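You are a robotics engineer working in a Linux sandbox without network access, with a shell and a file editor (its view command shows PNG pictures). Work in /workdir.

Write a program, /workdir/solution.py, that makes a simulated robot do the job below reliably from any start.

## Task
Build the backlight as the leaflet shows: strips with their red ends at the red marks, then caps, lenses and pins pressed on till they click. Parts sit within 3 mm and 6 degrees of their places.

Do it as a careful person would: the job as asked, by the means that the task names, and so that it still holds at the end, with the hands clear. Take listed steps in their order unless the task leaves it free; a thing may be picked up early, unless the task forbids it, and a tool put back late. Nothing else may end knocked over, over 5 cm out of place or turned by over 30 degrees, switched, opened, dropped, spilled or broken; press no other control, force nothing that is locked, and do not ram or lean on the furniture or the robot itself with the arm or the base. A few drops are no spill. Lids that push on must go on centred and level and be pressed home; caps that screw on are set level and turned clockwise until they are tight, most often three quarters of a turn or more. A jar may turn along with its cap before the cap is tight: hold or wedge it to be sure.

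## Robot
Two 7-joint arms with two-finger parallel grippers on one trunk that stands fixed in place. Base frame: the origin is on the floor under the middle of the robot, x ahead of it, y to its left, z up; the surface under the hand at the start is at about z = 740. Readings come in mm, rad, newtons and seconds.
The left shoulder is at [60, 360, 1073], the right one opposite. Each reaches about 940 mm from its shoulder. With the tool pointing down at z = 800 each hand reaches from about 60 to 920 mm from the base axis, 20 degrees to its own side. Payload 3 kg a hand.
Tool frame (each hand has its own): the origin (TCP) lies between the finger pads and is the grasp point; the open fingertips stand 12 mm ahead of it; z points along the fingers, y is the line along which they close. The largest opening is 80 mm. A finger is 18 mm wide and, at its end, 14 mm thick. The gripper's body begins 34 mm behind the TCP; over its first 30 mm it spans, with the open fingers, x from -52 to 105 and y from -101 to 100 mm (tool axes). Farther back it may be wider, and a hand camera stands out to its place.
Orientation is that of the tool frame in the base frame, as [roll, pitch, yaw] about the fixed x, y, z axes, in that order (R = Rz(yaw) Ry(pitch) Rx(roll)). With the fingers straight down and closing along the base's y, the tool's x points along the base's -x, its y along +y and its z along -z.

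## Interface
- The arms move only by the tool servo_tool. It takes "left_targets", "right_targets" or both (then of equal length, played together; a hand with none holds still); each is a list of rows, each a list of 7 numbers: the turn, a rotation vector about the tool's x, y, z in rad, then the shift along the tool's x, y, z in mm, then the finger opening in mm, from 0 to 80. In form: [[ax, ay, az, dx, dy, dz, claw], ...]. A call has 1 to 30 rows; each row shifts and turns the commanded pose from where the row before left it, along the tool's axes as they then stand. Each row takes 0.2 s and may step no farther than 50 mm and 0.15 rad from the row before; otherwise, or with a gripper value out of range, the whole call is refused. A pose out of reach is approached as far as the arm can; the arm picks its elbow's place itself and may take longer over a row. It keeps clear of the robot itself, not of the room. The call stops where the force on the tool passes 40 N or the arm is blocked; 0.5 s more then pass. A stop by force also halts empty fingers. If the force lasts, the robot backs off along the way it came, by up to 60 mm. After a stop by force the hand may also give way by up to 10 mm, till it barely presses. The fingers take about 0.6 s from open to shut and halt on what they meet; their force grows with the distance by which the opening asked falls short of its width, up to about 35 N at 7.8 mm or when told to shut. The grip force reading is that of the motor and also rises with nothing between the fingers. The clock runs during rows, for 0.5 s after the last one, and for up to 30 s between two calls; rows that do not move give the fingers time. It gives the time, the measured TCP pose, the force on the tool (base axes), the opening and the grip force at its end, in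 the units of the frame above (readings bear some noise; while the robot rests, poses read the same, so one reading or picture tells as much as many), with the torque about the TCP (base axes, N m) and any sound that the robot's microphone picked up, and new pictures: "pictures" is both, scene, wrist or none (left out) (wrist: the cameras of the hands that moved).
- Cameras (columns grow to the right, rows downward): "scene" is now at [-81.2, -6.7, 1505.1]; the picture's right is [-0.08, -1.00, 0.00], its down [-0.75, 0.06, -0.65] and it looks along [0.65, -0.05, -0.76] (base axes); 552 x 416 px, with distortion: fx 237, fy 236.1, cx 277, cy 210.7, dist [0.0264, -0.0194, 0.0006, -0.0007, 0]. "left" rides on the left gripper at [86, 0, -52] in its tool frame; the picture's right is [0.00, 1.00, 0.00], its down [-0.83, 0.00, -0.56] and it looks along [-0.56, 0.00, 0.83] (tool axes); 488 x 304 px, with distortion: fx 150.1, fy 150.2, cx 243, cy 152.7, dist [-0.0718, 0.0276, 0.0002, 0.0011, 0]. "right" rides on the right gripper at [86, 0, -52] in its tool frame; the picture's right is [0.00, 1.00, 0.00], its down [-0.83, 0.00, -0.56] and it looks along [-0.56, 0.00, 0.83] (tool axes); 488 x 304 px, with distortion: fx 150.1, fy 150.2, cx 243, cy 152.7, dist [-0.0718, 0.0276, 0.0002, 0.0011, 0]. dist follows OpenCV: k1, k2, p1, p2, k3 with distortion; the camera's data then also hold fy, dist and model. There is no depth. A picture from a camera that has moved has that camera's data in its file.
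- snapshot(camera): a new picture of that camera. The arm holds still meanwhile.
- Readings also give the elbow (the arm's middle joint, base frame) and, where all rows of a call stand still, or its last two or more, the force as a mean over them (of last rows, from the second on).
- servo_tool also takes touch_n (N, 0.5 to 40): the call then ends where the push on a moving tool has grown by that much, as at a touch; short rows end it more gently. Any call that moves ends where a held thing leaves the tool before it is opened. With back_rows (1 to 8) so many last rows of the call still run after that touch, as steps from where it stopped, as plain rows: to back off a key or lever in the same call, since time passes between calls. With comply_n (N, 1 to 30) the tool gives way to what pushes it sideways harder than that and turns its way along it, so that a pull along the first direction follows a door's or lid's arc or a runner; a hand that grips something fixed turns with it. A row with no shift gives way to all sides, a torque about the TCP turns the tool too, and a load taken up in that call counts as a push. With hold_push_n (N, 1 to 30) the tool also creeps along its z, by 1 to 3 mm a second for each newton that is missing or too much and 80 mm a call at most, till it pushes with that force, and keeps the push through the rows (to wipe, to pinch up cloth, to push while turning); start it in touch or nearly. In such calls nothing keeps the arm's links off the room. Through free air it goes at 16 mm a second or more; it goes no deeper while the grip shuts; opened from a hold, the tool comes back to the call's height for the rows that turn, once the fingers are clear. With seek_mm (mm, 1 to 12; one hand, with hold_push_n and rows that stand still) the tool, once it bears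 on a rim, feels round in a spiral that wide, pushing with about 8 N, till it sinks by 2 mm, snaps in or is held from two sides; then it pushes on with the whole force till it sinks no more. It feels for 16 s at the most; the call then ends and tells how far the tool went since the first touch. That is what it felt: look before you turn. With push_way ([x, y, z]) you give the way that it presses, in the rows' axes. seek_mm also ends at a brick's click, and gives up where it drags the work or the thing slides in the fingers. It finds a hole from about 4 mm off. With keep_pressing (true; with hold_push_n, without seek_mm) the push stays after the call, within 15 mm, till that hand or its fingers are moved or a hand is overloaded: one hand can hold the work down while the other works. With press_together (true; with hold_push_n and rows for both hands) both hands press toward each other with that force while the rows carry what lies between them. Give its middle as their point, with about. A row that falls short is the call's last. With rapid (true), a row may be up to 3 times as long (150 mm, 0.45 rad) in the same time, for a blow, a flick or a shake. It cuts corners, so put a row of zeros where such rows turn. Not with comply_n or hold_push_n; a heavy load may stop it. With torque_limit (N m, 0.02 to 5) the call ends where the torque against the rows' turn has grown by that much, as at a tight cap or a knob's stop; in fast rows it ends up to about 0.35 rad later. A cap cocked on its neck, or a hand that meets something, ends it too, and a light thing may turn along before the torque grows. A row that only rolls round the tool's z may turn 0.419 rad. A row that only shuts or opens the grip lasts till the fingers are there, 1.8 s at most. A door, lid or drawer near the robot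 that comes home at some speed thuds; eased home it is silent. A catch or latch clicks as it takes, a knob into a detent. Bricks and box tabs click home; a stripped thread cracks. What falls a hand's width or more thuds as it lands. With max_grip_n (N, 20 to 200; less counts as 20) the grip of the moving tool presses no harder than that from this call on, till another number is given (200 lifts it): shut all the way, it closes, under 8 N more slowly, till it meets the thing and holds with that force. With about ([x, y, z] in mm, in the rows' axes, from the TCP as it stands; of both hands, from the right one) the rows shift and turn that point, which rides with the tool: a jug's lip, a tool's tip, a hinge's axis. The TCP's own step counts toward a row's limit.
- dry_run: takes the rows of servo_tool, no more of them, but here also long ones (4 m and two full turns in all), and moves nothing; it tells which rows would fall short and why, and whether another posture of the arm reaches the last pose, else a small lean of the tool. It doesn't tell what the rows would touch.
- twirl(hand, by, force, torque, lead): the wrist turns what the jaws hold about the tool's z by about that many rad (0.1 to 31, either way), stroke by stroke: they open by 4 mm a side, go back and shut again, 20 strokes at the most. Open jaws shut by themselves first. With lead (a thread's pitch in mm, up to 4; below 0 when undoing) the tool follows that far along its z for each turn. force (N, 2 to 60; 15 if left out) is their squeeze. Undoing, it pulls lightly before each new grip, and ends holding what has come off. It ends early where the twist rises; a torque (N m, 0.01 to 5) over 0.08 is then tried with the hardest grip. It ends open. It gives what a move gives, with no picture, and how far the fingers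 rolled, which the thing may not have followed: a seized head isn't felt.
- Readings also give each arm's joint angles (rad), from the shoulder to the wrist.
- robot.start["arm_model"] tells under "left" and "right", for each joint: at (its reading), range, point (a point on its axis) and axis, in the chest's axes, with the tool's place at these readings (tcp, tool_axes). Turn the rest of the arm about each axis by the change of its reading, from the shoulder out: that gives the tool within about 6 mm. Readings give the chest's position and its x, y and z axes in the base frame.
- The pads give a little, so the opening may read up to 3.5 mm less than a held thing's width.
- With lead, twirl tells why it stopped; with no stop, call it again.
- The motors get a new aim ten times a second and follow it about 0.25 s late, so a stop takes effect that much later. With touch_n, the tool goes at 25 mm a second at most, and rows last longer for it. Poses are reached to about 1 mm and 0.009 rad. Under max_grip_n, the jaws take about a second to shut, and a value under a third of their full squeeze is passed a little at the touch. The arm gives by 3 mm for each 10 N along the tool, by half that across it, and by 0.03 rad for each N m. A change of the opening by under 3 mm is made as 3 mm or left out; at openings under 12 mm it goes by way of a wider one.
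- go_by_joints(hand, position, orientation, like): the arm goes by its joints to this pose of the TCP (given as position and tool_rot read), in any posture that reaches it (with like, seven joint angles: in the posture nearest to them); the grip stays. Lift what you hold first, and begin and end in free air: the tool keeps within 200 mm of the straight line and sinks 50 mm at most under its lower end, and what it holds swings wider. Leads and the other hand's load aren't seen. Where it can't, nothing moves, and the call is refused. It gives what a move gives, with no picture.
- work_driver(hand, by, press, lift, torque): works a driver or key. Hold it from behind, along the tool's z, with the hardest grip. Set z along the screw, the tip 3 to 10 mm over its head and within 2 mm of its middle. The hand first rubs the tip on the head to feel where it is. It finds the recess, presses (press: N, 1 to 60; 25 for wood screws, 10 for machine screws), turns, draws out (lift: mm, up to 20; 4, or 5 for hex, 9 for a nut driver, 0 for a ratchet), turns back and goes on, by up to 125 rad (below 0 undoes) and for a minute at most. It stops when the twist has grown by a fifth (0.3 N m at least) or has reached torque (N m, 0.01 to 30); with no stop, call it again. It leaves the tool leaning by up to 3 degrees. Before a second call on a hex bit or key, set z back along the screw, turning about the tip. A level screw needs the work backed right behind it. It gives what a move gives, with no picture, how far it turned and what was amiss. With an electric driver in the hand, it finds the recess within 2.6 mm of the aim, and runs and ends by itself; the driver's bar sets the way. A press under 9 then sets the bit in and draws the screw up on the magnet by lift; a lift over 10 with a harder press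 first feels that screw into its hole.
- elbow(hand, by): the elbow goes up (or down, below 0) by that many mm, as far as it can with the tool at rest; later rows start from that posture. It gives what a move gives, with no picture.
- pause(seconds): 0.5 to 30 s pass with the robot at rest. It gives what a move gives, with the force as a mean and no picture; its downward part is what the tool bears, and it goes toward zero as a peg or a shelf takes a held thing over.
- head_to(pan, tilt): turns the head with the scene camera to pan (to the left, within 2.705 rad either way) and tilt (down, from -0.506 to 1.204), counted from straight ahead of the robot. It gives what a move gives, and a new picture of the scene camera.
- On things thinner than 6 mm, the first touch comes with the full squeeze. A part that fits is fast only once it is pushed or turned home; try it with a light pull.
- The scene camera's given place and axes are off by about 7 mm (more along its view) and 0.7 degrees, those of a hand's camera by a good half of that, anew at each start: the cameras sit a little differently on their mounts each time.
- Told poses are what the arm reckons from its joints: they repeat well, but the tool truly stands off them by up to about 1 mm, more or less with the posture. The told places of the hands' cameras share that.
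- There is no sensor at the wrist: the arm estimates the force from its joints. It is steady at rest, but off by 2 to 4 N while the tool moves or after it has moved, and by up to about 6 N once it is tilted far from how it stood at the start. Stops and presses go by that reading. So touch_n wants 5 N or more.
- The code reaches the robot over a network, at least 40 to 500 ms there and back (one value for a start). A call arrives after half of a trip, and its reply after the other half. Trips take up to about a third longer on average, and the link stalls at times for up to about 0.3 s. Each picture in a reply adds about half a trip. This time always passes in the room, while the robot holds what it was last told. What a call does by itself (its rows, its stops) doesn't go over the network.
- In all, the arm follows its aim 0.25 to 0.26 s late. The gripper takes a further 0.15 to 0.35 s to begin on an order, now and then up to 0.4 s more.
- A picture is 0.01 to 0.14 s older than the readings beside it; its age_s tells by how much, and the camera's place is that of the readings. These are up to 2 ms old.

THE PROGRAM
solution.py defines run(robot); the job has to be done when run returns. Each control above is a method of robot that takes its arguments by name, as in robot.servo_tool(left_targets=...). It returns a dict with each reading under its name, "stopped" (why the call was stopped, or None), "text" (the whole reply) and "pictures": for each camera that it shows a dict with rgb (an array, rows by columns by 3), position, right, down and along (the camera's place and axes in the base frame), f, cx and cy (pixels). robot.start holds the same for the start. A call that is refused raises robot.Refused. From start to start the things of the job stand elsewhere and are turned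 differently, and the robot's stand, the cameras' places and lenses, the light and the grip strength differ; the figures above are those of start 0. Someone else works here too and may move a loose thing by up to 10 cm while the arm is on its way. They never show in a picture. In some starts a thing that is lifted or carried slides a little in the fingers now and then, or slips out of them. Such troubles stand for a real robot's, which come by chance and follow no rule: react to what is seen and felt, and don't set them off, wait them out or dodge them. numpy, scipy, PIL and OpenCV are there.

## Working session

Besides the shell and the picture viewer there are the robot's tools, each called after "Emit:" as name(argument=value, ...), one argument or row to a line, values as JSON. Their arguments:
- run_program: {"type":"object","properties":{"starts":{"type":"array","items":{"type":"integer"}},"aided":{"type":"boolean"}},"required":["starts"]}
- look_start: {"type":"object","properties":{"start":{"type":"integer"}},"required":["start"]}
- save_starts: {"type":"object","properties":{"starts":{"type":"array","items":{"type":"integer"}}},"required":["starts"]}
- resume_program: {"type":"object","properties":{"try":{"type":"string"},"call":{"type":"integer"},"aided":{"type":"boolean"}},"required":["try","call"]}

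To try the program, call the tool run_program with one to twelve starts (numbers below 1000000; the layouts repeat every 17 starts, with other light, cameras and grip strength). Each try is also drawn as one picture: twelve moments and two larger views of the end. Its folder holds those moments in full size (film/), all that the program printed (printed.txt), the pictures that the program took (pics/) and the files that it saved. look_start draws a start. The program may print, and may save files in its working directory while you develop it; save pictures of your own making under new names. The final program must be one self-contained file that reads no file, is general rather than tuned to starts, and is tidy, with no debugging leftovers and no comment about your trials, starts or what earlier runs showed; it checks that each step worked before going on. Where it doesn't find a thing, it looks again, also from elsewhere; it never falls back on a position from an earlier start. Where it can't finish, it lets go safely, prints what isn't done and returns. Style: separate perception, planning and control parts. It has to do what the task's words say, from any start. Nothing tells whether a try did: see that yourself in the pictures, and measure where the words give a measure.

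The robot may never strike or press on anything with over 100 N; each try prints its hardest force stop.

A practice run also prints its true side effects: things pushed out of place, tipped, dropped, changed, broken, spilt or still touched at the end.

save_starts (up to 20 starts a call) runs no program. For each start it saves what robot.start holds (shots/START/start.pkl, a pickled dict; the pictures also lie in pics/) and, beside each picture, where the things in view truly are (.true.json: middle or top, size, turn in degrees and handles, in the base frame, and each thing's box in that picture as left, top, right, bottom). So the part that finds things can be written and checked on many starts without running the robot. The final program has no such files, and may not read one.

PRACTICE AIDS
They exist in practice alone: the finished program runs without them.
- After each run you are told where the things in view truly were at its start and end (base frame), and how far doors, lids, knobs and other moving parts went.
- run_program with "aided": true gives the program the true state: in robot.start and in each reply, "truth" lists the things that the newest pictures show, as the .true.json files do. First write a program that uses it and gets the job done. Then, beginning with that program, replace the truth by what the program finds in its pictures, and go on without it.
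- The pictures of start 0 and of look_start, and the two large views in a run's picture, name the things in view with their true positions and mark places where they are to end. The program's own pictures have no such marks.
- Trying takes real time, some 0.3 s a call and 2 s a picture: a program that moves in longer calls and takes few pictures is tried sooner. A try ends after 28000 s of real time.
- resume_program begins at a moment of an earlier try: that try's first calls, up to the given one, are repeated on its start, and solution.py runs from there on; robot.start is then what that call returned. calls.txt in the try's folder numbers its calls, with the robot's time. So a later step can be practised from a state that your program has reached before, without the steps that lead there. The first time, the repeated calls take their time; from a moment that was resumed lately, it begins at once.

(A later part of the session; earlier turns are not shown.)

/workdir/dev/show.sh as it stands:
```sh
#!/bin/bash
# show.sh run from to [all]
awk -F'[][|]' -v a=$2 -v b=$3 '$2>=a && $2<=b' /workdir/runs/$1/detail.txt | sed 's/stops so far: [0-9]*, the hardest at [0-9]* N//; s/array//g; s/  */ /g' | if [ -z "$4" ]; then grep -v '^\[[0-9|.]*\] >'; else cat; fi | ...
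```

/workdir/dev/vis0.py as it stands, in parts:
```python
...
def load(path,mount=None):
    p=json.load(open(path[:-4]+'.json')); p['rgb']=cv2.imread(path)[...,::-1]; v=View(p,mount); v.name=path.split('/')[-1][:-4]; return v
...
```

Emit:
run_program(
  starts=[17,18,20,23,24,26,28,31],
  aided=true,
)

```text
start 17: the program ran to its end; ended at 551 s after 266 calls; force stops 1, the hardest at 40 N; side effects: none; picture: runs/015_start17/film.png
truly, at the start (base frame, mm): backlight chassis middle [563.0, -34.0, 750.0], turned 17.0 degrees; diode strip middle [673.0, -222.0, 762.0], turned 0.0 degrees; diode strip middle [673.0, -272.0, 762.0], turned 0.0 degrees; diode strip middle [673.0, -322.0, 762.0], turned 0.0 degrees; retaining cap middle [761.0, -405.0, 757.0], turned -107.0 degrees; retaining cap middle [805.0, -533.0, 745.0], turned -76.0 degrees; retaining cap middle [707.0, -400.0, 757.0], turned -1.0 degrees; retaining cap middle [496.0, -370.0, 745.0], turned 28.0 degrees; diode lens middle [690.0, 357.0, 744.0], turned -50.0 degrees; diode lens middle [791.0, 376.0, 744.0], turned -75.0 degrees; diode lens middle [805.0, 232.0, 744.0], turned 5.0 degrees; diode lens middle [746.0, 380.0, 744.0], turned 30.0 degrees; diode lens middle [701.0, 270.0, 756.0], turned -90.0 degrees; diode lens middle [701.0, 228.0, 756.0], turned -90.0 degrees; diode lens middle [535.0, 255.0, 744.0], turned 78.0 degrees; diode lens middle [655.0, 270.0, 756.0], turned -90.0 degrees
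truly, at the end (base frame, mm): backlight chassis middle [562.0, -34.0, 750.0], turned 17.0 degrees; diode strip middle [545.0, 24.0, 755.0], turned 17.0 degrees; diode strip middle [673.0, -272.0, 762.0], turned 0.0 degrees; diode strip middle [673.0, -322.0, 762.0], turned 0.0 degrees; retaining cap middle [674.0, 62.0, 759.0], turned -20.0 degrees; retaining cap middle [432.0, -10.0, 759.0], turned 42.0 degrees; diode lens middle [690.0, 357.0, 744.0], turned -50.0 degrees; diode lens middle [791.0, 376.0, 744.0], turned -75.0 degrees; diode lens middle [805.0, 232.0, 744.0], turned 5.0 degrees; diode lens middle [746.0, 380.0, 744.0], turned 30.0 degrees; diode lens middle [700.0, 270.0, 756.0], turned -90.0 degrees; diode lens middle [469.0, 1.0, 757.0], turned 45.0 degrees; diode lens middle [545.0, 24.0, 757.0], turned 79.0 degrees; diode lens middle [654.0, 270.0, 756.0], turned -90.0 degrees; diode lens middle [622.0, 47.0, 757.0], turned -177.0 degrees; support pin middle [608.0, 296.0, 760.0], turned 76.0 degrees
[0|0] layout 0
[62|195] RESULT cap True
[103|256] RESULT cap True
[133|306] RESULT lens True
[153|341] RESULT lens True
[167|374] RESULT lens True
[251|502] RESULT pin True
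[266|551] Not done: strip at (0, -60), strip at (0, 0), pin at (-40, 30)
[266|551] clock cap
[266|551] wall 2021 calls 266

start 18: the program ran to its end; ended at 531 s after 282 calls; force stops 1, the hardest at 44 N; side effects: none; picture: runs/015_start18/film.png
truly, at the start (base frame, mm): backlight chassis middle [501.0, -53.0, 750.0], turned 11.0 degrees; diode strip middle [673.0, -222.0, 762.0], turned 0.0 degrees; diode strip middle [673.0, -272.0, 762.0], turned 0.0 degrees; diode strip middle [673.0, -322.0, 762.0], turned 0.0 degrees; retaining cap middle [780.0, -390.0, 745.0], turned -160.0 degrees; retaining cap middle [739.0, -506.0, 745.0], turned -44.0 degrees; retaining cap middle [676.0, -381.0, 757.0], turned -91.0 degrees; retaining cap middle [551.0, -495.0, 745.0], turned 125.0 degrees; retaining cap middle [499.0, -395.0, 745.0], turned -49.0 degrees; retaining cap middle [593.0, -547.0, 745.0], turned -174.0 degrees; diode lens middle [815.0, 360.0, 744.0], turned -74.0 degrees; diode lens middle [756.0, 177.0, 756.0], turned -124.0 degrees; diode lens middle [892.0, 254.0, 744.0], turned -84.0 degrees; diode lens middle [658.0, 426.0, 744.0], turned -85.0 degrees; diode lens middle [718.0, 203.0, 756.0], turned -124.0 degrees; diode lens middle [696.0, 130.0, 749.0], turned 142.0 degrees
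truly, at the end (base frame, mm): backlight chassis middle [503.0, -55.0, 750.0], turned 11.0 degrees; diode strip middle [491.0, 4.0, 755.0], turned 11.0 degrees; diode strip middle [673.0, -272.0, 762.0], turned 0.0 degrees; diode strip middle [673.0, -322.0, 762.0], turned 0.0 degrees; retaining cap middle [375.0, -18.0, 759.0], turned -1.0 degrees; retaining cap middle [551.0, -495.0, 745.0], turned 125.0 degrees; retaining cap middle [624.0, 30.0, 759.0], turned -34.0 degrees; diode lens middle [815.0, 360.0, 744.0], turned -74.0 degrees; diode lens middle [756.0, 177.0, 756.0], turned -124.0 degrees; diode lens middle [412.0, -11.0, 757.0], turned 12.0 degrees; diode lens middle [696.0, 130.0, 749.0], turned 142.0 degrees; diode lens middle [704.0, 263.0, 756.0], turned -124.0 degrees; diode lens middle [491.0, 4.0, 757.0], turned -125.0 degrees; diode lens middle [570.0, 19.0, 757.0], turned -89.0 degrees; support pin middle [560.0, -87.0, 753.0], turned 27.0 degrees; support pin middle [628.0, 234.0, 760.0], turned -124.0 degrees
[0|0] layout 1
[66|188] RESULT cap True
[92|229] RESULT cap True
[121|277] RESULT lens True
[144|313] RESULT lens True
[169|355] RESULT lens True
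[276|516] RESULT pin False
[282|531] Not done: strip at (0, -60), strip at (0, 0), pin at (-40, 30)
[282|531] clock cap
[282|531] wall 2094 calls 282

start 20: the program ran to its end; ended at 562 s after 262 calls; force stops 0; side effects: none; picture: runs/015_start20/film.png
truly, at the start (base frame, mm): backlight chassis middle [607.0, 89.0, 750.0], turned -87.0 degrees; diode strip middle [673.0, -122.0, 762.0], turned 0.0 degrees; diode strip middle [673.0, -172.0, 762.0], turned 0.0 degrees; diode strip middle [673.0, -222.0, 762.0], turned 0.0 degrees; retaining cap middle [612.0, -320.0, 757.0], turned 69.0 degrees; retaining cap middle [570.0, -339.0, 757.0], turned 123.0 degrees; retaining cap middle [523.0, -375.0, 745.0], turned 45.0 degrees; diode lens middle [800.0, 455.0, 744.0], turned 155.0 degrees; diode lens middle [747.0, 370.0, 756.0], turned -90.0 degrees; diode lens middle [781.0, 237.0, 744.0], turned 87.0 degrees; diode lens middle [691.0, 461.0, 744.0], turned 90.0 degrees; diode lens middle [701.0, 370.0, 756.0], turned -90.0 degrees; diode lens middle [701.0, 328.0, 756.0], turned -90.0 degrees; diode lens middle [522.0, 376.0, 744.0], turned 33.0 degrees; diode lens middle [642.0, 376.0, 756.0], turned 31.0 degrees; diode lens middle [672.0, 276.0, 744.0], turned -15.0 degrees
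truly, at the end (base frame, mm): backlight chassis middle [605.0, 91.0, 750.0], turned -88.0 degrees; diode strip middle [545.0, 88.0, 755.0], turned -88.0 degrees; diode strip middle [673.0, -172.0, 762.0], turned 0.0 degrees; diode strip middle [673.0, -222.0, 762.0], turned 0.0 degrees; retaining cap middle [570.0, -339.0, 757.0], turned 123.0 degrees; retaining cap middle [550.0, -46.0, 759.0], turned 152.0 degrees; retaining cap middle [523.0, -375.0, 745.0], turned 45.0 degrees; diode lens middle [800.0, 455.0, 744.0], turned 155.0 degrees; diode lens middle [747.0, 370.0, 756.0], turned -90.0 degrees; diode lens middle [548.0, 8.0, 757.0], turned -4.0 degrees; diode lens middle [545.0, 88.0, 757.0], turned -91.0 degrees; diode lens middle [522.0, 376.0, 744.0], turned 33.0 degrees; diode lens middle [542.0, 168.0, 757.0], turned -74.0 degrees; support pin middle [458.0, 338.0, 746.0], turned 155.0 degrees; support pin middle [586.0, 35.0, 750.0], turned -113.0 degrees; cap board middle [558.0, -328.0, 746.0], turned -102.0 degrees
[0|0] layout 3
[56|184] RESULT cap True
[83|227] RESULT cap True
[108|276] RESULT lens True
[129|311] RESULT lens True
[150|347] RESULT lens True
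[261|558] RESULT pin False
[262|562] Not done: strip at (0, 0), strip at (0, 60), pin at (-40, 30)
[262|562] clock cap
[262|562] wall 2052 calls 262

start 23: the program ran to its end; ended at 548 s after 251 calls; force stops 0; side effects: none; picture: runs/015_start23/film.png
truly, at the start (base frame, mm): backlight chassis middle [570.0, -6.0, 750.0], turned -28.0 degrees; diode strip middle [661.0, -217.0, 762.0], turned 2.0 degrees; diode strip middle [663.0, -267.0, 762.0], turned 2.0 degrees; diode strip middle [664.0, -317.0, 762.0], turned 2.0 degrees; retaining cap middle [681.0, -411.0, 757.0], turned 95.0 degrees; retaining cap middle [640.0, -541.0, 745.0], turned -115.0 degrees; retaining cap middle [641.0, -386.0, 757.0], turned -81.0 degrees; retaining cap middle [773.0, -410.0, 745.0], turned -158.0 degrees; retaining cap middle [555.0, -381.0, 745.0], turned -51.0 degrees; retaining cap middle [509.0, -473.0, 745.0], turned 121.0 degrees; diode lens middle [893.0, 262.0, 744.0], turned 24.0 degrees; diode lens middle [796.0, 302.0, 744.0], turned -43.0 degrees; diode lens middle [815.0, 237.0, 744.0], turned -47.0 degrees; diode lens middle [799.0, 369.0, 744.0], turned 139.0 degrees; diode lens middle [701.0, 270.0, 756.0], turned -90.0 degrees; diode lens middle [701.0, 228.0, 756.0], turned -90.0 degrees
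truly, at the end (base frame, mm): backlight chassis middle [571.0, -7.0, 750.0], turned -28.0 degrees; diode strip middle [599.0, 46.0, 755.0], turned -28.0 degrees; diode strip middle [663.0, -267.0, 762.0], turned 2.0 degrees; diode strip middle [664.0, -317.0, 762.0], turned 2.0 degrees; retaining cap middle [495.0, 101.0, 759.0], turned -100.0 degrees; retaining cap middle [719.0, -18.0, 759.0], turned -66.0 degrees; retaining cap middle [555.0, -381.0, 745.0], turned -51.0 degrees; retaining cap middle [509.0, -473.0, 745.0], turned 121.0 degrees; diode lens middle [893.0, 262.0, 744.0], turned 24.0 degrees; diode lens middle [796.0, 302.0, 744.0], turned -43.0 degrees; diode lens middle [815.0, 237.0, 744.0], turned -47.0 degrees; diode lens middle [799.0, 369.0, 744.0], turned 139.0 degrees; diode lens middle [700.0, 270.0, 756.0], turned -90.0 degrees; diode lens middle [670.0, 8.0, 757.0], turned -90.0 degrees; diode lens middle [622.0, 404.0, 744.0], turned 61.0 degrees; diode lens middle [529.0, 83.0, 757.0], turned -105.0 degrees
[0|0] layout 6
[65|189] RESULT cap True
[94|234] RESULT cap True
[117|273] RESULT lens True
[133|301] RESULT lens True
[155|336] RESULT lens True
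[235|494] RESULT pin True
[237|501] Trying again: a pin can't be taken.
[251|548] Not done: strip at (0, -60), strip at (0, 0), pin at (-40, 30)
[251|548] clock cap
[251|548] wall 2132 calls 251

start 24: the program ran to its end; ended at 551 s after 292 calls; force stops 0; side effects: none; picture: runs/015_start24/film.png
truly, at the start (base frame, mm): backlight chassis middle [532.0, -157.0, 750.0], turned 174.0 degrees; diode strip middle [720.0, -326.0, 762.0], turned -1.0 degrees; diode strip middle [719.0, -376.0, 762.0], turned -1.0 degrees; diode strip middle [718.0, -426.0, 762.0], turned -1.0 degrees; retaining cap middle [650.0, -583.0, 745.0], turned -80.0 degrees; retaining cap middle [672.0, -480.0, 757.0], turned -92.0 degrees; retaining cap middle [656.0, -527.0, 757.0], turned 124.0 degrees; retaining cap middle [531.0, -484.0, 745.0], turned -86.0 degrees; retaining cap middle [527.0, -570.0, 745.0], turned -66.0 degrees; diode lens middle [734.0, 216.0, 756.0], turned 18.0 degrees; diode lens middle [748.0, 15.0, 744.0], turned -62.0 degrees; diode lens middle [681.0, 293.0, 744.0], turned -52.0 degrees; diode lens middle [692.0, 196.0, 756.0], turned -92.0 degrees; diode lens middle [691.0, 154.0, 756.0], turned -92.0 degrees; diode lens middle [666.0, 247.0, 756.0], turned -168.0 degrees; diode lens middle [640.0, 210.0, 756.0], turned 156.0 degrees
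truly, at the end (base frame, mm): backlight chassis middle [533.0, -157.0, 750.0], turned 174.0 degrees; diode strip middle [720.0, -326.0, 762.0], turned -1.0 degrees; diode strip middle [719.0, -376.0, 762.0], turned -1.0 degrees; diode strip middle [540.0, -97.0, 755.0], turned 174.0 degrees; retaining cap middle [405.0, -84.0, 759.0], turned 1.0 degrees; retaining cap middle [657.0, -110.0, 759.0], turned -146.0 degrees; retaining cap middle [527.0, -570.0, 745.0], turned -66.0 degrees; diode lens middle [819.0, 230.0, 744.0], turned 129.0 degrees; diode lens middle [734.0, 216.0, 756.0], turned 18.0 degrees; diode lens middle [619.0, -105.0, 757.0], turned 1.0 degrees; diode lens middle [692.0, 196.0, 756.0], turned -92.0 degrees; diode lens middle [460.0, -89.0, 757.0], turned -92.0 degrees; diode lens middle [666.0, 247.0, 756.0], turned -168.0 degrees; diode lens middle [639.0, 210.0, 756.0], turned 156.0 degrees; diode lens middle [540.0, -97.0, 757.0], turned -3.0 degrees; support pin middle [512.0, -111.0, 750.0], turned -68.0 degrees
[0|0] layout 7
[34|135] Trying again: the chassis is not where it was.
[97|248] RESULT cap True
[125|286] RESULT cap True
[127|293] Trying again: a lens is not where it was.
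[155|368] RESULT lens True
[181|407] RESULT lens True
[204|439] RESULT lens True
[291|546] RESULT pin False
[292|551] Not done: strip at (0, 0), strip at (0, 60), pin at (-40, 30)
[292|551] clock cap
[292|551] wall 2198 calls 292

start 26: the program ran to its end; ended at 530 s after 274 calls; force stops 1, the hardest at 40 N; side effects: none; picture: runs/015_start26/film.png
truly, at the start (base frame, mm): backlight chassis middle [608.0, -80.0, 750.0], turned 2.0 degrees; diode strip middle [552.0, -246.0, 762.0], turned 3.0 degrees; diode strip middle [555.0, -296.0, 762.0], turned 3.0 degrees; diode strip middle [557.0, -346.0, 762.0], turned 3.0 degrees; retaining cap middle [794.0, -422.0, 757.0], turned -69.0 degrees; retaining cap middle [729.0, -563.0, 745.0], turned 30.0 degrees; retaining cap middle [748.0, -409.0, 757.0], turned -118.0 degrees; retaining cap middle [540.0, -561.0, 745.0], turned -18.0 degrees; retaining cap middle [514.0, -433.0, 745.0], turned -12.0 degrees; retaining cap middle [537.0, -476.0, 745.0], turned 26.0 degrees; diode lens middle [764.0, 347.0, 744.0], turned -152.0 degrees; diode lens middle [747.0, 220.0, 756.0], turned -90.0 degrees; diode lens middle [737.0, 110.0, 744.0], turned -56.0 degrees; diode lens middle [701.0, 262.0, 756.0], turned -90.0 degrees; diode lens middle [701.0, 220.0, 756.0], turned -90.0 degrees; diode lens middle [723.0, 163.0, 756.0], turned -121.0 degrees
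truly, at the end (base frame, mm): backlight chassis middle [611.0, -79.0, 750.0], turned 1.0 degrees; diode strip middle [610.0, -19.0, 755.0], turned 1.0 degrees; diode strip middle [555.0, -296.0, 762.0], turned 3.0 degrees; diode strip middle [557.0, -346.0, 762.0], turned 3.0 degrees; retaining cap middle [748.0, -409.0, 757.0], turned -118.0 degrees; retaining cap middle [514.0, -433.0, 745.0], turned -12.0 degrees; retaining cap middle [492.0, -22.0, 759.0], turned 40.0 degrees; diode lens middle [764.0, 347.0, 744.0], turned -152.0 degrees; diode lens middle [747.0, 220.0, 756.0], turned -90.0 degrees; diode lens middle [610.0, -19.0, 757.0], turned -71.0 degrees; diode lens middle [701.0, 262.0, 756.0], turned -90.0 degrees; diode lens middle [701.0, 220.0, 756.0], turned -90.0 degrees; diode lens middle [530.0, -21.0, 757.0], turned -26.0 degrees; diode lens middle [796.0, 181.0, 744.0], turned -94.0 degrees; diode lens middle [655.0, 220.0, 756.0], turned -90.0 degrees; diode lens middle [690.0, -18.0, 757.0], turned -91.0 degrees
[0|0] layout 9
[30|126] Trying again: the chassis is not where it was.
[33|130] Trying again: the right hand lost its load.
[85|244] RESULT cap True
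[113|287] RESULT cap True
[142|332] RESULT lens True
[163|364] RESULT lens True
[190|406] RESULT lens True
[269|512] RESULT pin False
[274|530] Not done: strip at (0, -60), strip at (0, 0), pin at (-40, 30)
[274|530] clock cap
[274|530] wall 1949 calls 274

start 28: the program ran to its end; ended at 561 s after 287 calls; force stops 0; side effects: none; picture: runs/015_start28/film.png
truly, at the start (base frame, mm): backlight chassis middle [636.0, -151.0, 750.0], turned 173.0 degrees; diode strip middle [662.0, -314.0, 762.0], turned 3.0 degrees; diode strip middle [665.0, -364.0, 762.0], turned 3.0 degrees; diode strip middle [667.0, -414.0, 762.0], turned 3.0 degrees; retaining cap middle [877.0, -433.0, 745.0], turned -118.0 degrees; retaining cap middle [770.0, -489.0, 745.0], turned -142.0 degrees; retaining cap middle [706.0, -610.0, 745.0], turned 16.0 degrees; retaining cap middle [549.0, -490.0, 745.0], turned 25.0 degrees; retaining cap middle [542.0, -597.0, 745.0], turned -127.0 degrees; diode lens middle [815.0, 257.0, 756.0], turned -100.0 degrees; diode lens middle [805.0, 218.0, 756.0], turned -79.0 degrees; diode lens middle [714.0, 93.0, 744.0], turned -90.0 degrees; diode lens middle [752.0, 251.0, 756.0], turned -79.0 degrees; diode lens middle [757.0, 160.0, 756.0], turned -133.0 degrees; diode lens middle [762.0, 11.0, 744.0], turned -23.0 degrees; diode lens middle [707.0, 242.0, 756.0], turned -79.0 degrees
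truly, at the end (base frame, mm): backlight chassis middle [636.0, -151.0, 750.0], turned 173.0 degrees; diode strip middle [643.0, -92.0, 755.0], turned 173.0 degrees; diode strip middle [665.0, -364.0, 762.0], turned 3.0 degrees; diode strip middle [667.0, -414.0, 762.0], turned 3.0 degrees; retaining cap middle [509.0, -75.0, 759.0], turned 106.0 degrees; retaining cap middle [542.0, -597.0, 745.0], turned -127.0 degrees; diode lens middle [821.0, 262.0, 756.0], turned -100.0 degrees; diode lens middle [811.0, 223.0, 756.0], turned -79.0 degrees; diode lens middle [564.0, -82.0, 757.0], turned -90.0 degrees; diode lens middle [758.0, 256.0, 756.0], turned -79.0 degrees; diode lens middle [688.0, 162.0, 756.0], turned -136.0 degrees; diode lens middle [723.0, -101.0, 757.0], turned -173.0 degrees; diode lens middle [713.0, 247.0, 756.0], turned -79.0 degrees; diode lens middle [721.0, 206.0, 756.0], turned -79.0 degrees; diode lens middle [643.0, -92.0, 757.0], turned 176.0 degrees; support pin middle [553.0, 63.0, 746.0], turned -111.0 degrees
[0|0] layout 11
[81|204] RESULT cap True
[101|238] RESULT cap True
[128|274] RESULT lens True
[168|327] RESULT lens True
[178|351] RESULT lens True
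[259|474] Trying again: the pin did not go into the holder.
[287|561] Not done: strip at (0, 0), strip at (0, 60), pin at (-40, 30), pin at (40, -30)
[287|561] clock cap
[287|561] wall 2127 calls 287

start 31: the program ran to its end; ended at 541 s after 250 calls; force stops 0; side effects: none; picture: runs/015_start31/film.png
truly, at the start (base frame, mm): backlight chassis middle [694.0, -2.0, 750.0], turned -170.0 degrees; diode strip middle [689.0, -201.0, 762.0], turned 0.0 degrees; diode strip middle [689.0, -251.0, 762.0], turned 0.0 degrees; diode strip middle [688.0, -301.0, 762.0], turned 0.0 degrees; retaining cap middle [504.0, -367.0, 745.0], turned -1.0 degrees; retaining cap middle [579.0, -508.0, 745.0], turned -121.0 degrees; diode lens middle [922.0, 285.0, 744.0], turned 37.0 degrees; diode lens middle [846.0, 304.0, 756.0], turned 82.0 degrees; diode lens middle [824.0, 161.0, 744.0], turned -98.0 degrees; diode lens middle [887.0, 367.0, 744.0], turned -127.0 degrees; diode lens middle [801.0, 270.0, 756.0], turned -90.0 degrees; diode lens middle [802.0, 195.0, 749.0], turned -1.0 degrees; diode lens middle [763.0, 423.0, 744.0], turned -125.0 degrees; diode lens middle [745.0, 279.0, 756.0], turned -33.0 degrees; diode lens middle [764.0, 214.0, 756.0], turned -138.0 degrees; support pin middle [631.0, 395.0, 746.0], turned 1.0 degrees
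truly, at the end (base frame, mm): backlight chassis middle [695.0, -2.0, 750.0], turned -170.0 degrees; diode strip middle [685.0, 57.0, 755.0], turned -170.0 degrees; diode strip middle [689.0, -251.0, 762.0], turned 0.0 degrees; diode strip middle [688.0, -301.0, 762.0], turned 0.0 degrees; retaining cap middle [801.0, 77.0, 759.0], turned -60.0 degrees; retaining cap middle [504.0, -367.0, 745.0], turned -1.0 degrees; retaining cap middle [551.0, 34.0, 759.0], turned -76.0 degrees; diode lens middle [922.0, 285.0, 744.0], turned 37.0 degrees; diode lens middle [847.0, 304.0, 756.0], turned 80.0 degrees; diode lens middle [685.0, 57.0, 757.0], turned -113.0 degrees; diode lens middle [801.0, 271.0, 756.0], turned -89.0 degrees; diode lens middle [802.0, 195.0, 749.0], turned -1.0 degrees; diode lens middle [763.0, 423.0, 744.0], turned -125.0 degrees; diode lens middle [606.0, 43.0, 757.0], turned -45.0 degrees; diode lens middle [764.0, 71.0, 757.0], turned -168.0 degrees; support pin middle [631.0, 395.0, 746.0], turned 1.0 degrees
[0|0] layout 14
[68|191] RESULT cap True
[111|254] RESULT cap True
[135|297] RESULT lens True
[159|333] RESULT lens True
[186|371] RESULT lens True
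[212|426] Trying again: the left hand lost its load.
[250|541] Not done: strip at (0, 0), strip at (0, 60), pin at (-40, 30), pin at (40, -30)
[250|541] clock cap
[250|541] wall 1884 calls 250
```

```bash
cd /workdir; for s in 17 18 20 23 24 26 28 31; do echo "== $s"; grep -E "PRESS|TOP|RESULT|MAP|COMPLY|lower.*CLICK" runs/015_start$s/detail.txt | sed 's/^\[\([0-9]*\)|[0-9.]*\] */\1 /; s/  */ /g; s/ xy \[.*//' | cut -c1-190; done
```

```text
== 17
48 PRESS 13 5/3@6.2 0/1@2.4
51 TOP
60 PRESS 45 7/1@0.9 9/2@0.8 11/3@0.5 11/1@0.5 13/1@0.3 15/2@0.0 16/3@-0.6!
62 !! RESULT cap True
65 lower right (707,-400,767.8 y105 l0) over -0.6
72 TOP
88 PRESS 45 3/2@1.1 6/2@1.0 7/1@1.0 9/1@0.9 10/1@0.9 11/2@0.9 13/2@0.8 15/3@0.8 16/2@0.8 18/3@0.7 20/4@0.7 21/3@0.7 22/1@0.6 23/2@0.6
101 PRESS 45 7/3@1.0 10/1@0.9 13/3@0.9 17/5@0.8 18/4@0.7 21/3@0.7 24/5@0.6 27/5@0.4 29/5@-0.5!
103 !! RESULT cap True
117 TOP
131 PRESS 45 2/2@1.4 4/3@1.3 6/2@1.2 7/1@1.2 10/2@1.2 12/3@1.1 14/4@1.1 16/5@1.0 17/2@1.0 18/3@1.0 21/4@0.9 21/3@-0.3!
133 !! RESULT lens True
136 lower left (534,256,754.2 y30 l0) over 0.5
142 TOP
151 PRESS 45 4/3@1.3 6/2@1.2 8/3@1.1 9/3@1.1 11/3@1.0 14/4@1.0 13/3@-0.2!
153 !! RESULT lens True
156 lower left (701,229,766.2 y45 l0) over 0.5
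163 TOP
165 lower left (471,2,774.1 y-180 l-0) over 0.7
167 !! RESULT lens True
171 lower left (608,245,768.1 y-120 l0) over 0.1
194 MAP -2.4,0.4:6.4 -1.6,0.1:6.1 -0.2,0.2:5.7 0.0,-0.1:7.5 0.5,0.2:5.4 1.4,0.2:5.8 2.7,0.3:5.5
215 MAP -0.1,-3.0:6.3 -0.3,-1.7:6.3 0.0,-0.8:6.3 0.0,0.3:6.0 -0.2,0.8:6.1 0.1,1.2:5.9 0.4,2.4:6.2
224 COMPLY 10/3@6.2 10/3@6.2 16/4@6.2 17/3@6.2 22/3@6.2 28/2@6.0
234 PRESS 20 2/3@5.7 6/3@5.7 10/5@5.7 14/6@5.7 16/5@5.7 21/7@5.7
241 TOP
249 PRESS 45 3/4@4.9 7/5@4.7 10/4@4.6 12/5@4.1 11/3@1.1!
251 !! RESULT pin True
258 lower left (472,284,756.6 y-63 l-45) over 0.4
== 18
46 PRESS 13 6/1@5.8 2/1@1.7
49 TOP
64 PRESS 45 4/1@1.3 6/2@1.2 7/0@1.1 7/0@1.1 9/1@1.0 11/2@0.9 12/1@0.6 14/2@0.4 16/2@0.2 16/2@0.2 18/3@0.1 19/1@-0.2 21/3@-0.6!
66 !! RESULT cap True
69 lower right (676,-382,768.6 y90 l10) over 0.9
76 PRESS 13 6/3@6.9 1/1@3.9 5/1@1.6
79 TOP
90 PRESS 45 5/2@1.7 8/2@1.6 10/1@1.4 13/1@1.3 15/1@1.0 18/2@0.7 18/2@0.6 21/2@0.5 23/3@0.0!
92 !! RESULT cap True
103 TOP
119 PRESS 45 4/1@0.7 6/0@0.6 9/1@0.6 11/2@0.5 12/2@0.5 14/0@0.5 16/1@0.5 18/2@0.4 20/3@0.4 22/2@0.3 24/3@0.3 25/2@0.3 26/2@0.3 26/2@-0.7!
121 !! RESULT lens True
124 lower left (681,228,765.8 y30 l0) over -0.5
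130 TOP
142 PRESS 45 7/2@1.4 9/2@1.4 10/1@1.3 12/2@1.3 15/2@1.2 17/3@1.2 20/4@1.1 20/2@1.1 23/2@1.0 24/3@0.3!
144 !! RESULT lens True
147 lower left (719,202,765.7 y45 l0) over -0.3
154 TOP
167 PRESS 45 4/1@1.0 6/2@0.9 9/1@0.8 12/3@0.8 14/1@0.7 16/2@0.7 19/2@0.6 22/3@0.5 24/2@0.5 26/3@0.5 26/3@-0.4!
169 !! RESULT lens True
173 lower left (527,276,756.3 y-54 l-45) over 0.2
206 MAP -2.0,-0.3:7.1 -1.5,0.2:6.6 -1.3,0.2:7.1 0.3,-0.4:6.7 0.6,0.0:6.8 2.0,0.1:6.7 3.0,0.0:6.4
227 MAP 0.5,-2.4:7.1 0.1,-1.6:7.0 0.1,-0.3:6.8 0.3,-0.1:6.6 0.5,0.5:6.8 0.5,1.4:6.7 0.8,2.6:6.8
243 PRESS 32 6/1@6.3 10/2@6.3 14/3@6.3 17/3@6.3 20/2@5.8 22/1@5.6 25/2@5.4 22/6@3.4 23/8@2.2 28/4@2.0 31/3@1.3 31/3@-0.7 31/3@-2.2
246 TOP
257 PRESS 45 3/0@6.5 1/0@1.6 3/1@1.2 7/2@1.0 10/3@0.6 10/4@-0.4 12/4@-1.0 1/0@0.3#
274 PRESS 45 6/1@1.1 10/1@0.9 12/3@0.4 12/4@-0.5 14/5@-1.2 20/5@-0.5 22/4@-0.5 26/5@-0.5 29/4@-0.6 33/6@-0.6 36/3@-0.6 40/6@-0.6 4/2@1.1#
276 !! RESULT pin False
== 20
45 TOP
54 PRESS 45 1/2@1.0 4/2@1.0 5/1@0.9 7/1@0.8 10/2@0.8 12/3@0.7 12/4@-0.3!
56 !! RESULT cap True
59 lower right (612,-321,767.6 y105 l0) over -0.6
66 PRESS 13 -1/1@5.0 0/2@3.4 3/2@2.0
69 TOP
81 PRESS 45 2/1@1.4 4/0@1.3 6/2@1.3 7/1@1.2 8/1@1.2 10/1@1.1 12/2@1.1 14/3@1.0 15/3@0.9 15/2@0.2!
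83 !! RESULT cap True
95 TOP
106 PRESS 45 3/0@1.1 6/0@1.0 8/1@0.9 10/1@0.8 11/1@0.8 13/1@0.7 16/2@0.7 18/3@0.6 18/2@-0.1!
108 !! RESULT lens True
111 lower left (702,330,765.9 y-105 l0) over -0.3
117 TOP
127 PRESS 45 2/2@1.6 5/3@1.5 6/1@1.5 9/2@1.5 11/3@1.4 13/3@1.4 14/2@1.3 16/5@0.2!
129 !! RESULT lens True
132 lower left (643,378,766.0 y-105 l0) over 0.3
138 TOP
148 PRESS 45 3/1@1.5 5/1@1.5 8/2@1.4 10/2@1.3 12/0@1.2 14/1@1.2 17/2@1.1 17/2@0.2!
150 !! RESULT lens True
157 lower right (456,217,755.0 y11 l0) over 0.2
172 lower left (444,209,756.8 y-120 l35) over 0.3
204 MAP -2.4,-0.3:6.6 -1.4,0.5:6.6 -0.4,0.5:7.5 0.1,-0.2:6.1 1.1,-0.2:5.6 1.2,-0.1:6.0 2.8,0.1:5.7
225 MAP -0.3,-2.7:7.0 0.7,-1.7:7.0 0.1,-0.8:6.6 0.1,0.2:6.4 -0.1,0.9:6.8 -0.1,1.5:6.6 -0.1,1.9:6.7
239 PRESS 32 3/2@6.3 8/3@6.3 12/3@6.3 16/4@6.4 19/4@6.2 21/3@5.3 22/4@4.8 19/5@0.9 23/5@0.7 25/4@-0.5 24/5@-2.4
242 TOP
250 PRESS 45 1/1@-1.7 3/0@-2.2 6/1@-2.3 10/0@-2.4 13/0@-2.7 16/2@-3.1
259 PRESS 45 1/1@-1.6 3/1@-2.7 5/1@-2.8 9/1@-2.9 13/0@-3.1
261 !! RESULT pin False
== 23
50 TOP
63 PRESS 45 2/1@0.9 4/2@0.8 5/1@0.8 7/1@0.8 8/2@0.7 10/3@0.6 12/4@0.6 13/3@0.6 14/2@0.5 16/3@0.2 16/3@-0.7!
65 !! RESULT cap True
68 lower right (680,-410,766.1 y-30 l0) over 0.4
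74 PRESS 13 4/2@6.0 -0/1@2.0
77 TOP
92 PRESS 45 2/1@1.4 4/1@1.4 7/2@1.3 8/1@1.3 10/2@1.2 12/1@1.2 14/2@1.2 16/3@1.1 18/4@1.0 20/3@1.0 22/2@1.0 23/2@0.7 24/3@-0.2!
94 !! RESULT cap True
104 TOP
115 PRESS 45 2/1@1.6 4/2@1.5 6/3@1.4 8/0@1.4 10/2@1.3 12/2@1.3 14/3@1.3 15/2@1.2 19/3@0.2!
117 !! RESULT lens True
120 lower left (701,227,764.9 y45 l0) over -0.0
126 TOP
131 PRESS 45 2/2@1.7 4/1@1.6 4/3@0.3!
133 !! RESULT lens True
136 lower left (655,269,765.0 y45 l0) over -0.3
142 TOP
153 PRESS 45 2/0@1.6 4/1@1.5 7/2@1.5 8/1@1.4 10/0@1.3 13/3@1.3 15/2@1.2 17/3@0.9 19/3@-0.2!
155 !! RESULT lens True
159 lower left (491,221,754.3 y-195 l10) over 0.4
202 MAP -2.0,0.7:6.2 -1.4,0.2:6.1 -0.4,0.2:7.1 0.0,-0.3:6.0 0.8,0.1:6.2 1.6,-0.1:6.6 2.3,0.6:6.2
223 MAP -0.9,-2.0:6.5 -0.1,-1.4:6.4 -1.2,-0.2:6.3 0.1,0.1:6.4 0.3,0.6:6.3 0.1,2.1:6.3 -0.0,2.8:6.3
232 COMPLY 10/2@5.3 10/2@5.3 15/3@4.5 16/2@4.1 21/3@3.1 27/3@0.4!
235 !! RESULT pin True
== 24
64 PRESS 13 3/3@6.4 0/1@2.1
67 TOP
83 PRESS 45 2/2@1.8 4/3@1.7 6/2@1.7 8/1@1.7 9/2@1.6 11/3@1.6 14/4@1.5 15/3@1.5 16/2@1.5 18/3@1.4 20/4@1.4 22/3@1.4 24/3@1.3 26/4@1.3
95 PRESS 45 4/3@1.9 7/3@1.8 10/3@1.7 14/4@1.6 18/4@1.6 22/6@1.5 25/4@1.1 26/4@0.2!
97 !! RESULT cap True
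100 lower right (672,-481,769.3 y75 l10) over 0.1
107 PRESS 13 -1/1@4.6 -1/0@3.1 2/1@1.9
110 TOP
123 PRESS 45 2/2@1.7 6/3@1.6 8/1@1.5 10/1@1.4 13/2@1.3 16/3@1.2 16/3@1.2 18/2@1.0 21/2@0.7 24/3@0.4 26/1@-0.1!
125 !! RESULT cap True
145 lower right (687,11,754.4 y-60 l0) over 0.1
151 TOP
153 lower right (618,-104,773.7 y0 l0) over 1.2
155 !! RESULT lens True
165 TOP
179 PRESS 45 3/1@0.9 5/2@0.8 7/3@0.8 9/3@0.7 10/1@0.7 11/2@0.7 14/3@0.6 15/2@0.6 17/3@0.5 18/2@0.5 20/3@0.4 21/4@-0.4!
181 !! RESULT lens True
184 lower left (690,153,766.3 y45 l0) over -0.1
190 TOP
202 PRESS 45 2/2@0.6 5/3@0.5 6/2@0.5 8/1@0.4 10/2@0.3 12/3@0.3 14/4@0.2 16/3@0.2 18/4@0.3 20/4@-0.8!
204 !! RESULT lens True
207 lower left (599,174,768.3 y45 l0) over -0.0
230 MAP -2.6,0.3:6.5 -1.5,-0.6:6.5 -0.5,0.1:5.6 0.7,-0.4:5.4 0.5,-0.2:5.5 1.4,-0.0:5.6 2.9,-0.6:5.3
251 MAP 0.0,-3.1:6.7 0.2,-1.7:6.4 0.4,-0.5:6.3 -0.1,0.1:6.4 0.8,0.8:6.1 0.2,2.2:6.5 0.3,2.1:6.5
262 PRESS 32 5/3@6.1 9/5@6.1 12/3@6.1 16/4@5.8 20/4@5.4 22/6@5.2 17/6@0.7 17/6@-1.3
265 TOP
274 PRESS 45 4/2@0.2 8/2@-0.1 11/2@-0.2 12/3@-0.4 12/6@-1.7 16/5@-1.8 17/4@-4.1
289 PRESS 45 2/1@0.1 5/0@-1.4 7/1@-1.6 11/2@-1.7 14/2@-1.8 18/2@-1.9 22/3@-1.8 26/5@-1.8 28/4@-1.9 32/4@-1.9 24/1@-8.5
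291 !! RESULT pin False
== 26
70 TOP
83 PRESS 45 3/1@1.3 5/2@1.2 7/3@1.1 8/0@1.1 10/2@1.0 11/1@1.0 13/2@0.9 15/3@0.9 16/4@0.9 15/1@1.0 17/1@0.0!
85 !! RESULT cap True
88 lower right (538,-477,756.3 y150 l10) over 0.4
94 PRESS 13 3/2@3.9 2/2@2.0
97 TOP
111 PRESS 45 5/2@1.4 7/3@1.3 9/1@1.2 11/1@1.1 14/2@1.0 16/3@0.9 16/2@0.9 18/1@0.9 20/1@0.6 22/1@0.4 25/2@0.2 6/2@0.1!#
113 !! RESULT cap True
125 TOP
140 PRESS 45 2/1@0.0 4/0@-0.1 6/1@-0.1 8/2@-0.2 8/1@-0.2 10/1@-0.3 12/2@-0.3 13/1@-0.3 15/2@-0.4 17/3@-0.4 16/1@-0.4 20/2@-0.2 20/3@-1.2!
142 !! RESULT lens True
145 lower left (736,110,753.7 y75 l0) over -0.1
151 TOP
161 PRESS 45 3/1@0.9 5/1@0.8 7/2@0.7 8/1@0.7 10/1@0.6 11/1@0.6 14/1@0.5 14/2@-0.6!
163 !! RESULT lens True
166 lower left (722,162,765.6 y75 l0) over 0.5
173 TOP
188 PRESS 45 2/1@0.0 4/2@0.0 6/0@-0.1 8/1@-0.1 11/2@-0.2 13/3@-0.2 15/2@-0.3 17/3@-0.3 19/2@-0.3 21/2@-0.4 23/3@-0.4 25/3@-0.4 25/2@-1.5!
190 !! RESULT lens True
194 lower left (608,194,767.8 y-120 l0) over -0.0
217 MAP -2.5,0.6:6.7 -1.5,0.3:6.5 -0.6,-0.0:6.8 0.1,0.4:5.7 0.4,0.2:6.1 2.0,-0.0:5.9 2.9,0.4:5.7
238 MAP -0.2,-2.2:6.8 0.3,-1.2:6.5 0.1,-0.9:6.5 -0.3,0.4:6.4 0.8,0.9:6.2 0.3,1.8:6.4 0.2,2.5:6.3
254 PRESS 32 5/1@6.0 9/3@6.0 11/2@6.0 14/2@6.0 18/5@5.9 20/4@5.9 24/6@5.8 26/4@5.7 28/4@5.2 31/5@4.4 32/5@3.9 26/8@-0.8 28/6@-1.4
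257 TOP
261 PRESS 45 0/2@-2.2 1/1@-4.3
267 PRESS 45 1/1@-1.7 1/2@-3.8
269 !! RESULT pin False
== 28
48 PRESS 13 2/3@7.0 -1/1@4.2 1/1@2.2
51 TOP
67 PRESS 45 1/2@2.1 3/2@2.0 4/1@2.0 5/1@2.0 7/2@1.9 8/2@1.9 10/1@1.9 11/2@1.8 13/3@1.8 15/4@1.8 16/3@1.7 17/2@1.7 19/3@1.7 20/1@1.7
79 PRESS 45 4/1@2.1 7/3@2.0 10/2@1.9 14/4@1.8 16/2@1.8 19/3@1.7 23/5@1.7 26/5@1.0!
81 !! RESULT cap True
84 lower right (709,-581,756.2 y45 l10) over 0.4
90 TOP
99 PRESS 45 2/1@2.1 4/0@2.0 7/2@1.9 9/2@1.7 10/2@1.1 10/2@1.1 12/1@0.4!
101 !! RESULT cap True
104 lower right (707,33,753.8 y150 l0) over -0.5
111 TOP
126 PRESS 45 3/1@0.9 5/2@0.8 7/3@0.8 9/2@0.7 10/1@0.7 12/2@0.6 14/2@0.6 16/3@0.5 18/2@0.5 20/3@0.5 22/4@0.4 23/3@0.4 24/2@-0.7!
128 !! RESULT lens True
131 lower right (757,11,753.7 y180 l0) over 0.1
138 TOP
154 PRESS 45 2/2@1.8 4/2@1.7 6/1@1.7 7/1@1.6 9/2@1.6 11/3@1.6 13/4@1.5 14/2@1.5 16/2@1.5 17/3@1.4 19/4@1.4 20/2@1.4 22/3@1.4 24/4@1.3
166 PRESS 45 5/4@1.9 7/3@1.9 11/5@1.8 14/4@1.7 18/5@1.7 20/5@1.6 24/6@1.6 25/4@0.5!
168 !! RESULT lens True
175 lower left (564,-82,767.2 y60 l0) over -0.2
178 !! RESULT lens True
184 lower right (548,66,756.6 y158 l-40) over 0.0
194 PRESS 5 1/3@7.4 3/1@7.3 8/5@7.3
199 PRESS 5 6/3@7.3
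204 PRESS 5 5/4@7.2
210 PRESS 5 0/2@7.3 6/4@7.2
217 PRESS 5 1/2@7.5 3/0@7.1 8/3@7.2
222 PRESS 5 5/4@7.4
228 PRESS 5 2/3@7.3 5/4@7.3
234 PRESS 5 3/4@7.3 8/3@7.2
240 PRESS 5 1/3@7.3 6/4@7.3
246 PRESS 5 2/1@7.4 6/2@7.3
252 PRESS 5 4/4@7.4 7/4@7.3
279 lower left (479,59,756.6 y-64 l-45) over -0.0
== 31
38 PRESS 9 -1/1@6.1 -0/0@4.2 -0/1@2.6 0/1@0.2
53 TOP
66 PRESS 45 2/1@1.0 4/1@0.9 6/2@0.8 8/1@0.8 9/0@0.8 11/1@0.7 13/2@0.7 15/3@0.6 17/4@0.5 20/1@0.5 20/1@-0.4!
68 !! RESULT cap True
71 lower right (857,-346,756.2 y45 l30) over 0.6
78 PRESS 13 2/3@6.0 5/4@5.8 2/2@1.0
81 TOP
97 PRESS 45 1/0@1.6 3/1@1.5 5/2@1.5 6/1@1.4 7/2@1.4 8/1@1.4 10/3@1.3 11/3@1.3 12/0@1.2 13/1@1.2 15/1@1.2 16/2@1.1 18/3@1.1 19/1@1.1
109 PRESS 45 6/1@1.6 9/2@1.5 12/5@1.4 13/2@1.3 16/3@1.2 18/4@1.2 20/4@1.0 23/2@0.1!
111 !! RESULT cap True
123 TOP
133 PRESS 45 5/1@1.1 6/1@1.1 8/1@1.0 10/2@1.0 11/1@0.9 13/2@0.9 13/2@0.9 16/5@-0.2!
135 !! RESULT lens True
138 lower left (764,215,765.7 y90 l0) over -0.2
144 TOP
157 PRESS 45 4/2@1.6 6/2@1.5 7/2@1.4 9/1@1.4 10/2@1.4 11/1@1.3 13/2@1.3 15/2@1.3 16/4@1.2 18/3@1.2 19/4@0.3!
159 !! RESULT lens True
162 lower left (745,280,765.7 y60 l0) over -0.2
168 TOP
184 PRESS 45 3/1@0.8 6/1@0.8 8/2@0.7 10/2@0.7 11/0@0.7 13/0@0.6 15/2@0.6 17/3@0.5 19/3@0.5 20/2@0.5 22/3@0.4 24/4@0.4 26/3@0.5 27/2@0.5
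186 !! RESULT lens True
190 lower left (566,226,755.7 y-26 l-50) over -0.2
196 PRESS 5 6/1@4.7
201 PRESS 5 6/2@4.6
```

```bash
cd /workdir; python3 dev/seats.py 01[23] "e['kind']=='pin'" | cut -c1-170; python3 - <<'E'
import json,glob
seen=set()
for f in glob.glob('shots/*/pics/000_*.true.json'):
    for t in json.load(open(f))['things']:
        if 'pin' in t['name'] and len(seen)<4 and tuple(t['centre']) not in seen: seen.add(tuple(t['centre'])); print(t)
E
dev/show.sh 015_start17 168 252 | grep -v MAP
```

```text
{'name': 'support pin', 'centre': [561.0, 227.0, 746.0], 'size': [13.0, 13.0, 28.0], 'yaw': -27.0, 'tilt': 90, 'foot_top_z': [740.0, 753.0]}
{'name': 'support pin', 'centre': [659.0, 438.0, 746.0], 'size': [13.0, 13.0, 28.0], 'yaw': 110.0, 'tilt': 90, 'foot_top_z': [738.0, 754.0]}
{'name': 'support pin', 'centre': [482.0, 277.0, 746.0], 'size': [13.0, 13.0, 28.0], 'yaw': 91.0, 'tilt': 90, 'foot_top_z': [738.0, 754.0]}
{'name': 'support pin', 'centre': [507.0, 190.0, 746.0], 'size': [13.0, 13.0, 28.0], 'yaw': 108.0, 'tilt': 90, 'foot_top_z': [738.0, 754.0]}
[169|378.3] INSPECT left pin[608.6 245.7 756.7] t0 y0 T pin d[ 0.4 -0.7 3.3] t0 y-90.0
[170|381.4] examine 2 pin[608.5 245.4 757.1] t0 y0 q [0.96, 0.91] T pin d[ 0.5 -0.4 2.9] t0 y-90.0
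[171|384.2] lower left (608,245,768.1 y-120 l0) over 0.1 xy [0.3 0. ] yaw 0.28 F [-0.7 2.4 -0.1] CLICK
[172|385.8] grip 11.2 [-0.2 0. 11.1] seating
[173|389.1] chassis (([563.1, -32.7, 741.1]), 16.52)
[216|453.1] chassis (([562.7, -32.9, 741.1]), 16.45)
[218|456.9] lower left (610,-50,767.2 y-105 l0) over 6.2 xy [0.1 0.2] yaw -0.11 F [-0.1 1.5 -0.1] touch 
[224|467.7] COMPLY 10/3@6.2 10/3@6.2 16/4@6.2 17/3@6.2 22/3@6.2 28/2@6.0
[228|472.4] lower left (610,-50,767.2 y-105 l0) over 5.7 xy [ 0.6 -0. ] yaw -0.0 F [-1.2 2.6 -0.3] touch 
[234|478.4] PRESS 20 2/3@5.7 6/3@5.7 10/5@5.7 14/6@5.7 16/5@5.7 21/7@5.7 xy [ 0.4 -0.1] op 11.2
[238|484.3] lower left (609,-51,767.2 y-105 l0) over 4.5 xy [ 0.1 -0.2] yaw 0.0 F [-1.6 3.4 -0.6] touch 
[241|488.5] TOP
[241|488.5] FROM ABOVE
[244|493.7] lower left (610,-52,772.1 y-105 l0) over 5.0 xy [ 0.7 -0.2] yaw 0.0 F [0.2 3.5 0.2] touch 
[249|498.7] PRESS 45 3/4@4.9 7/5@4.7 10/4@4.6 12/5@4.1 11/3@1.1! xy [0.7 0.4] op 9.6
[251|501.6] !! RESULT pin True
[251|501.6] ADVANCE pinTraceback (most recent call last):
  File "/workdir/dev/seats.py", line 21, in <module>
    for e in events(run):
             ~~~~~~^^^^^
  File "/workdir/dev/seats.py", line 14, in events
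    g=re.search(r'F\[(.*?)\] over (\S+)',t); F=[float(x) for x in g[1].split()]
                                                                  ~^^^
TypeError: 'NoneType' object is not subscriptable
```

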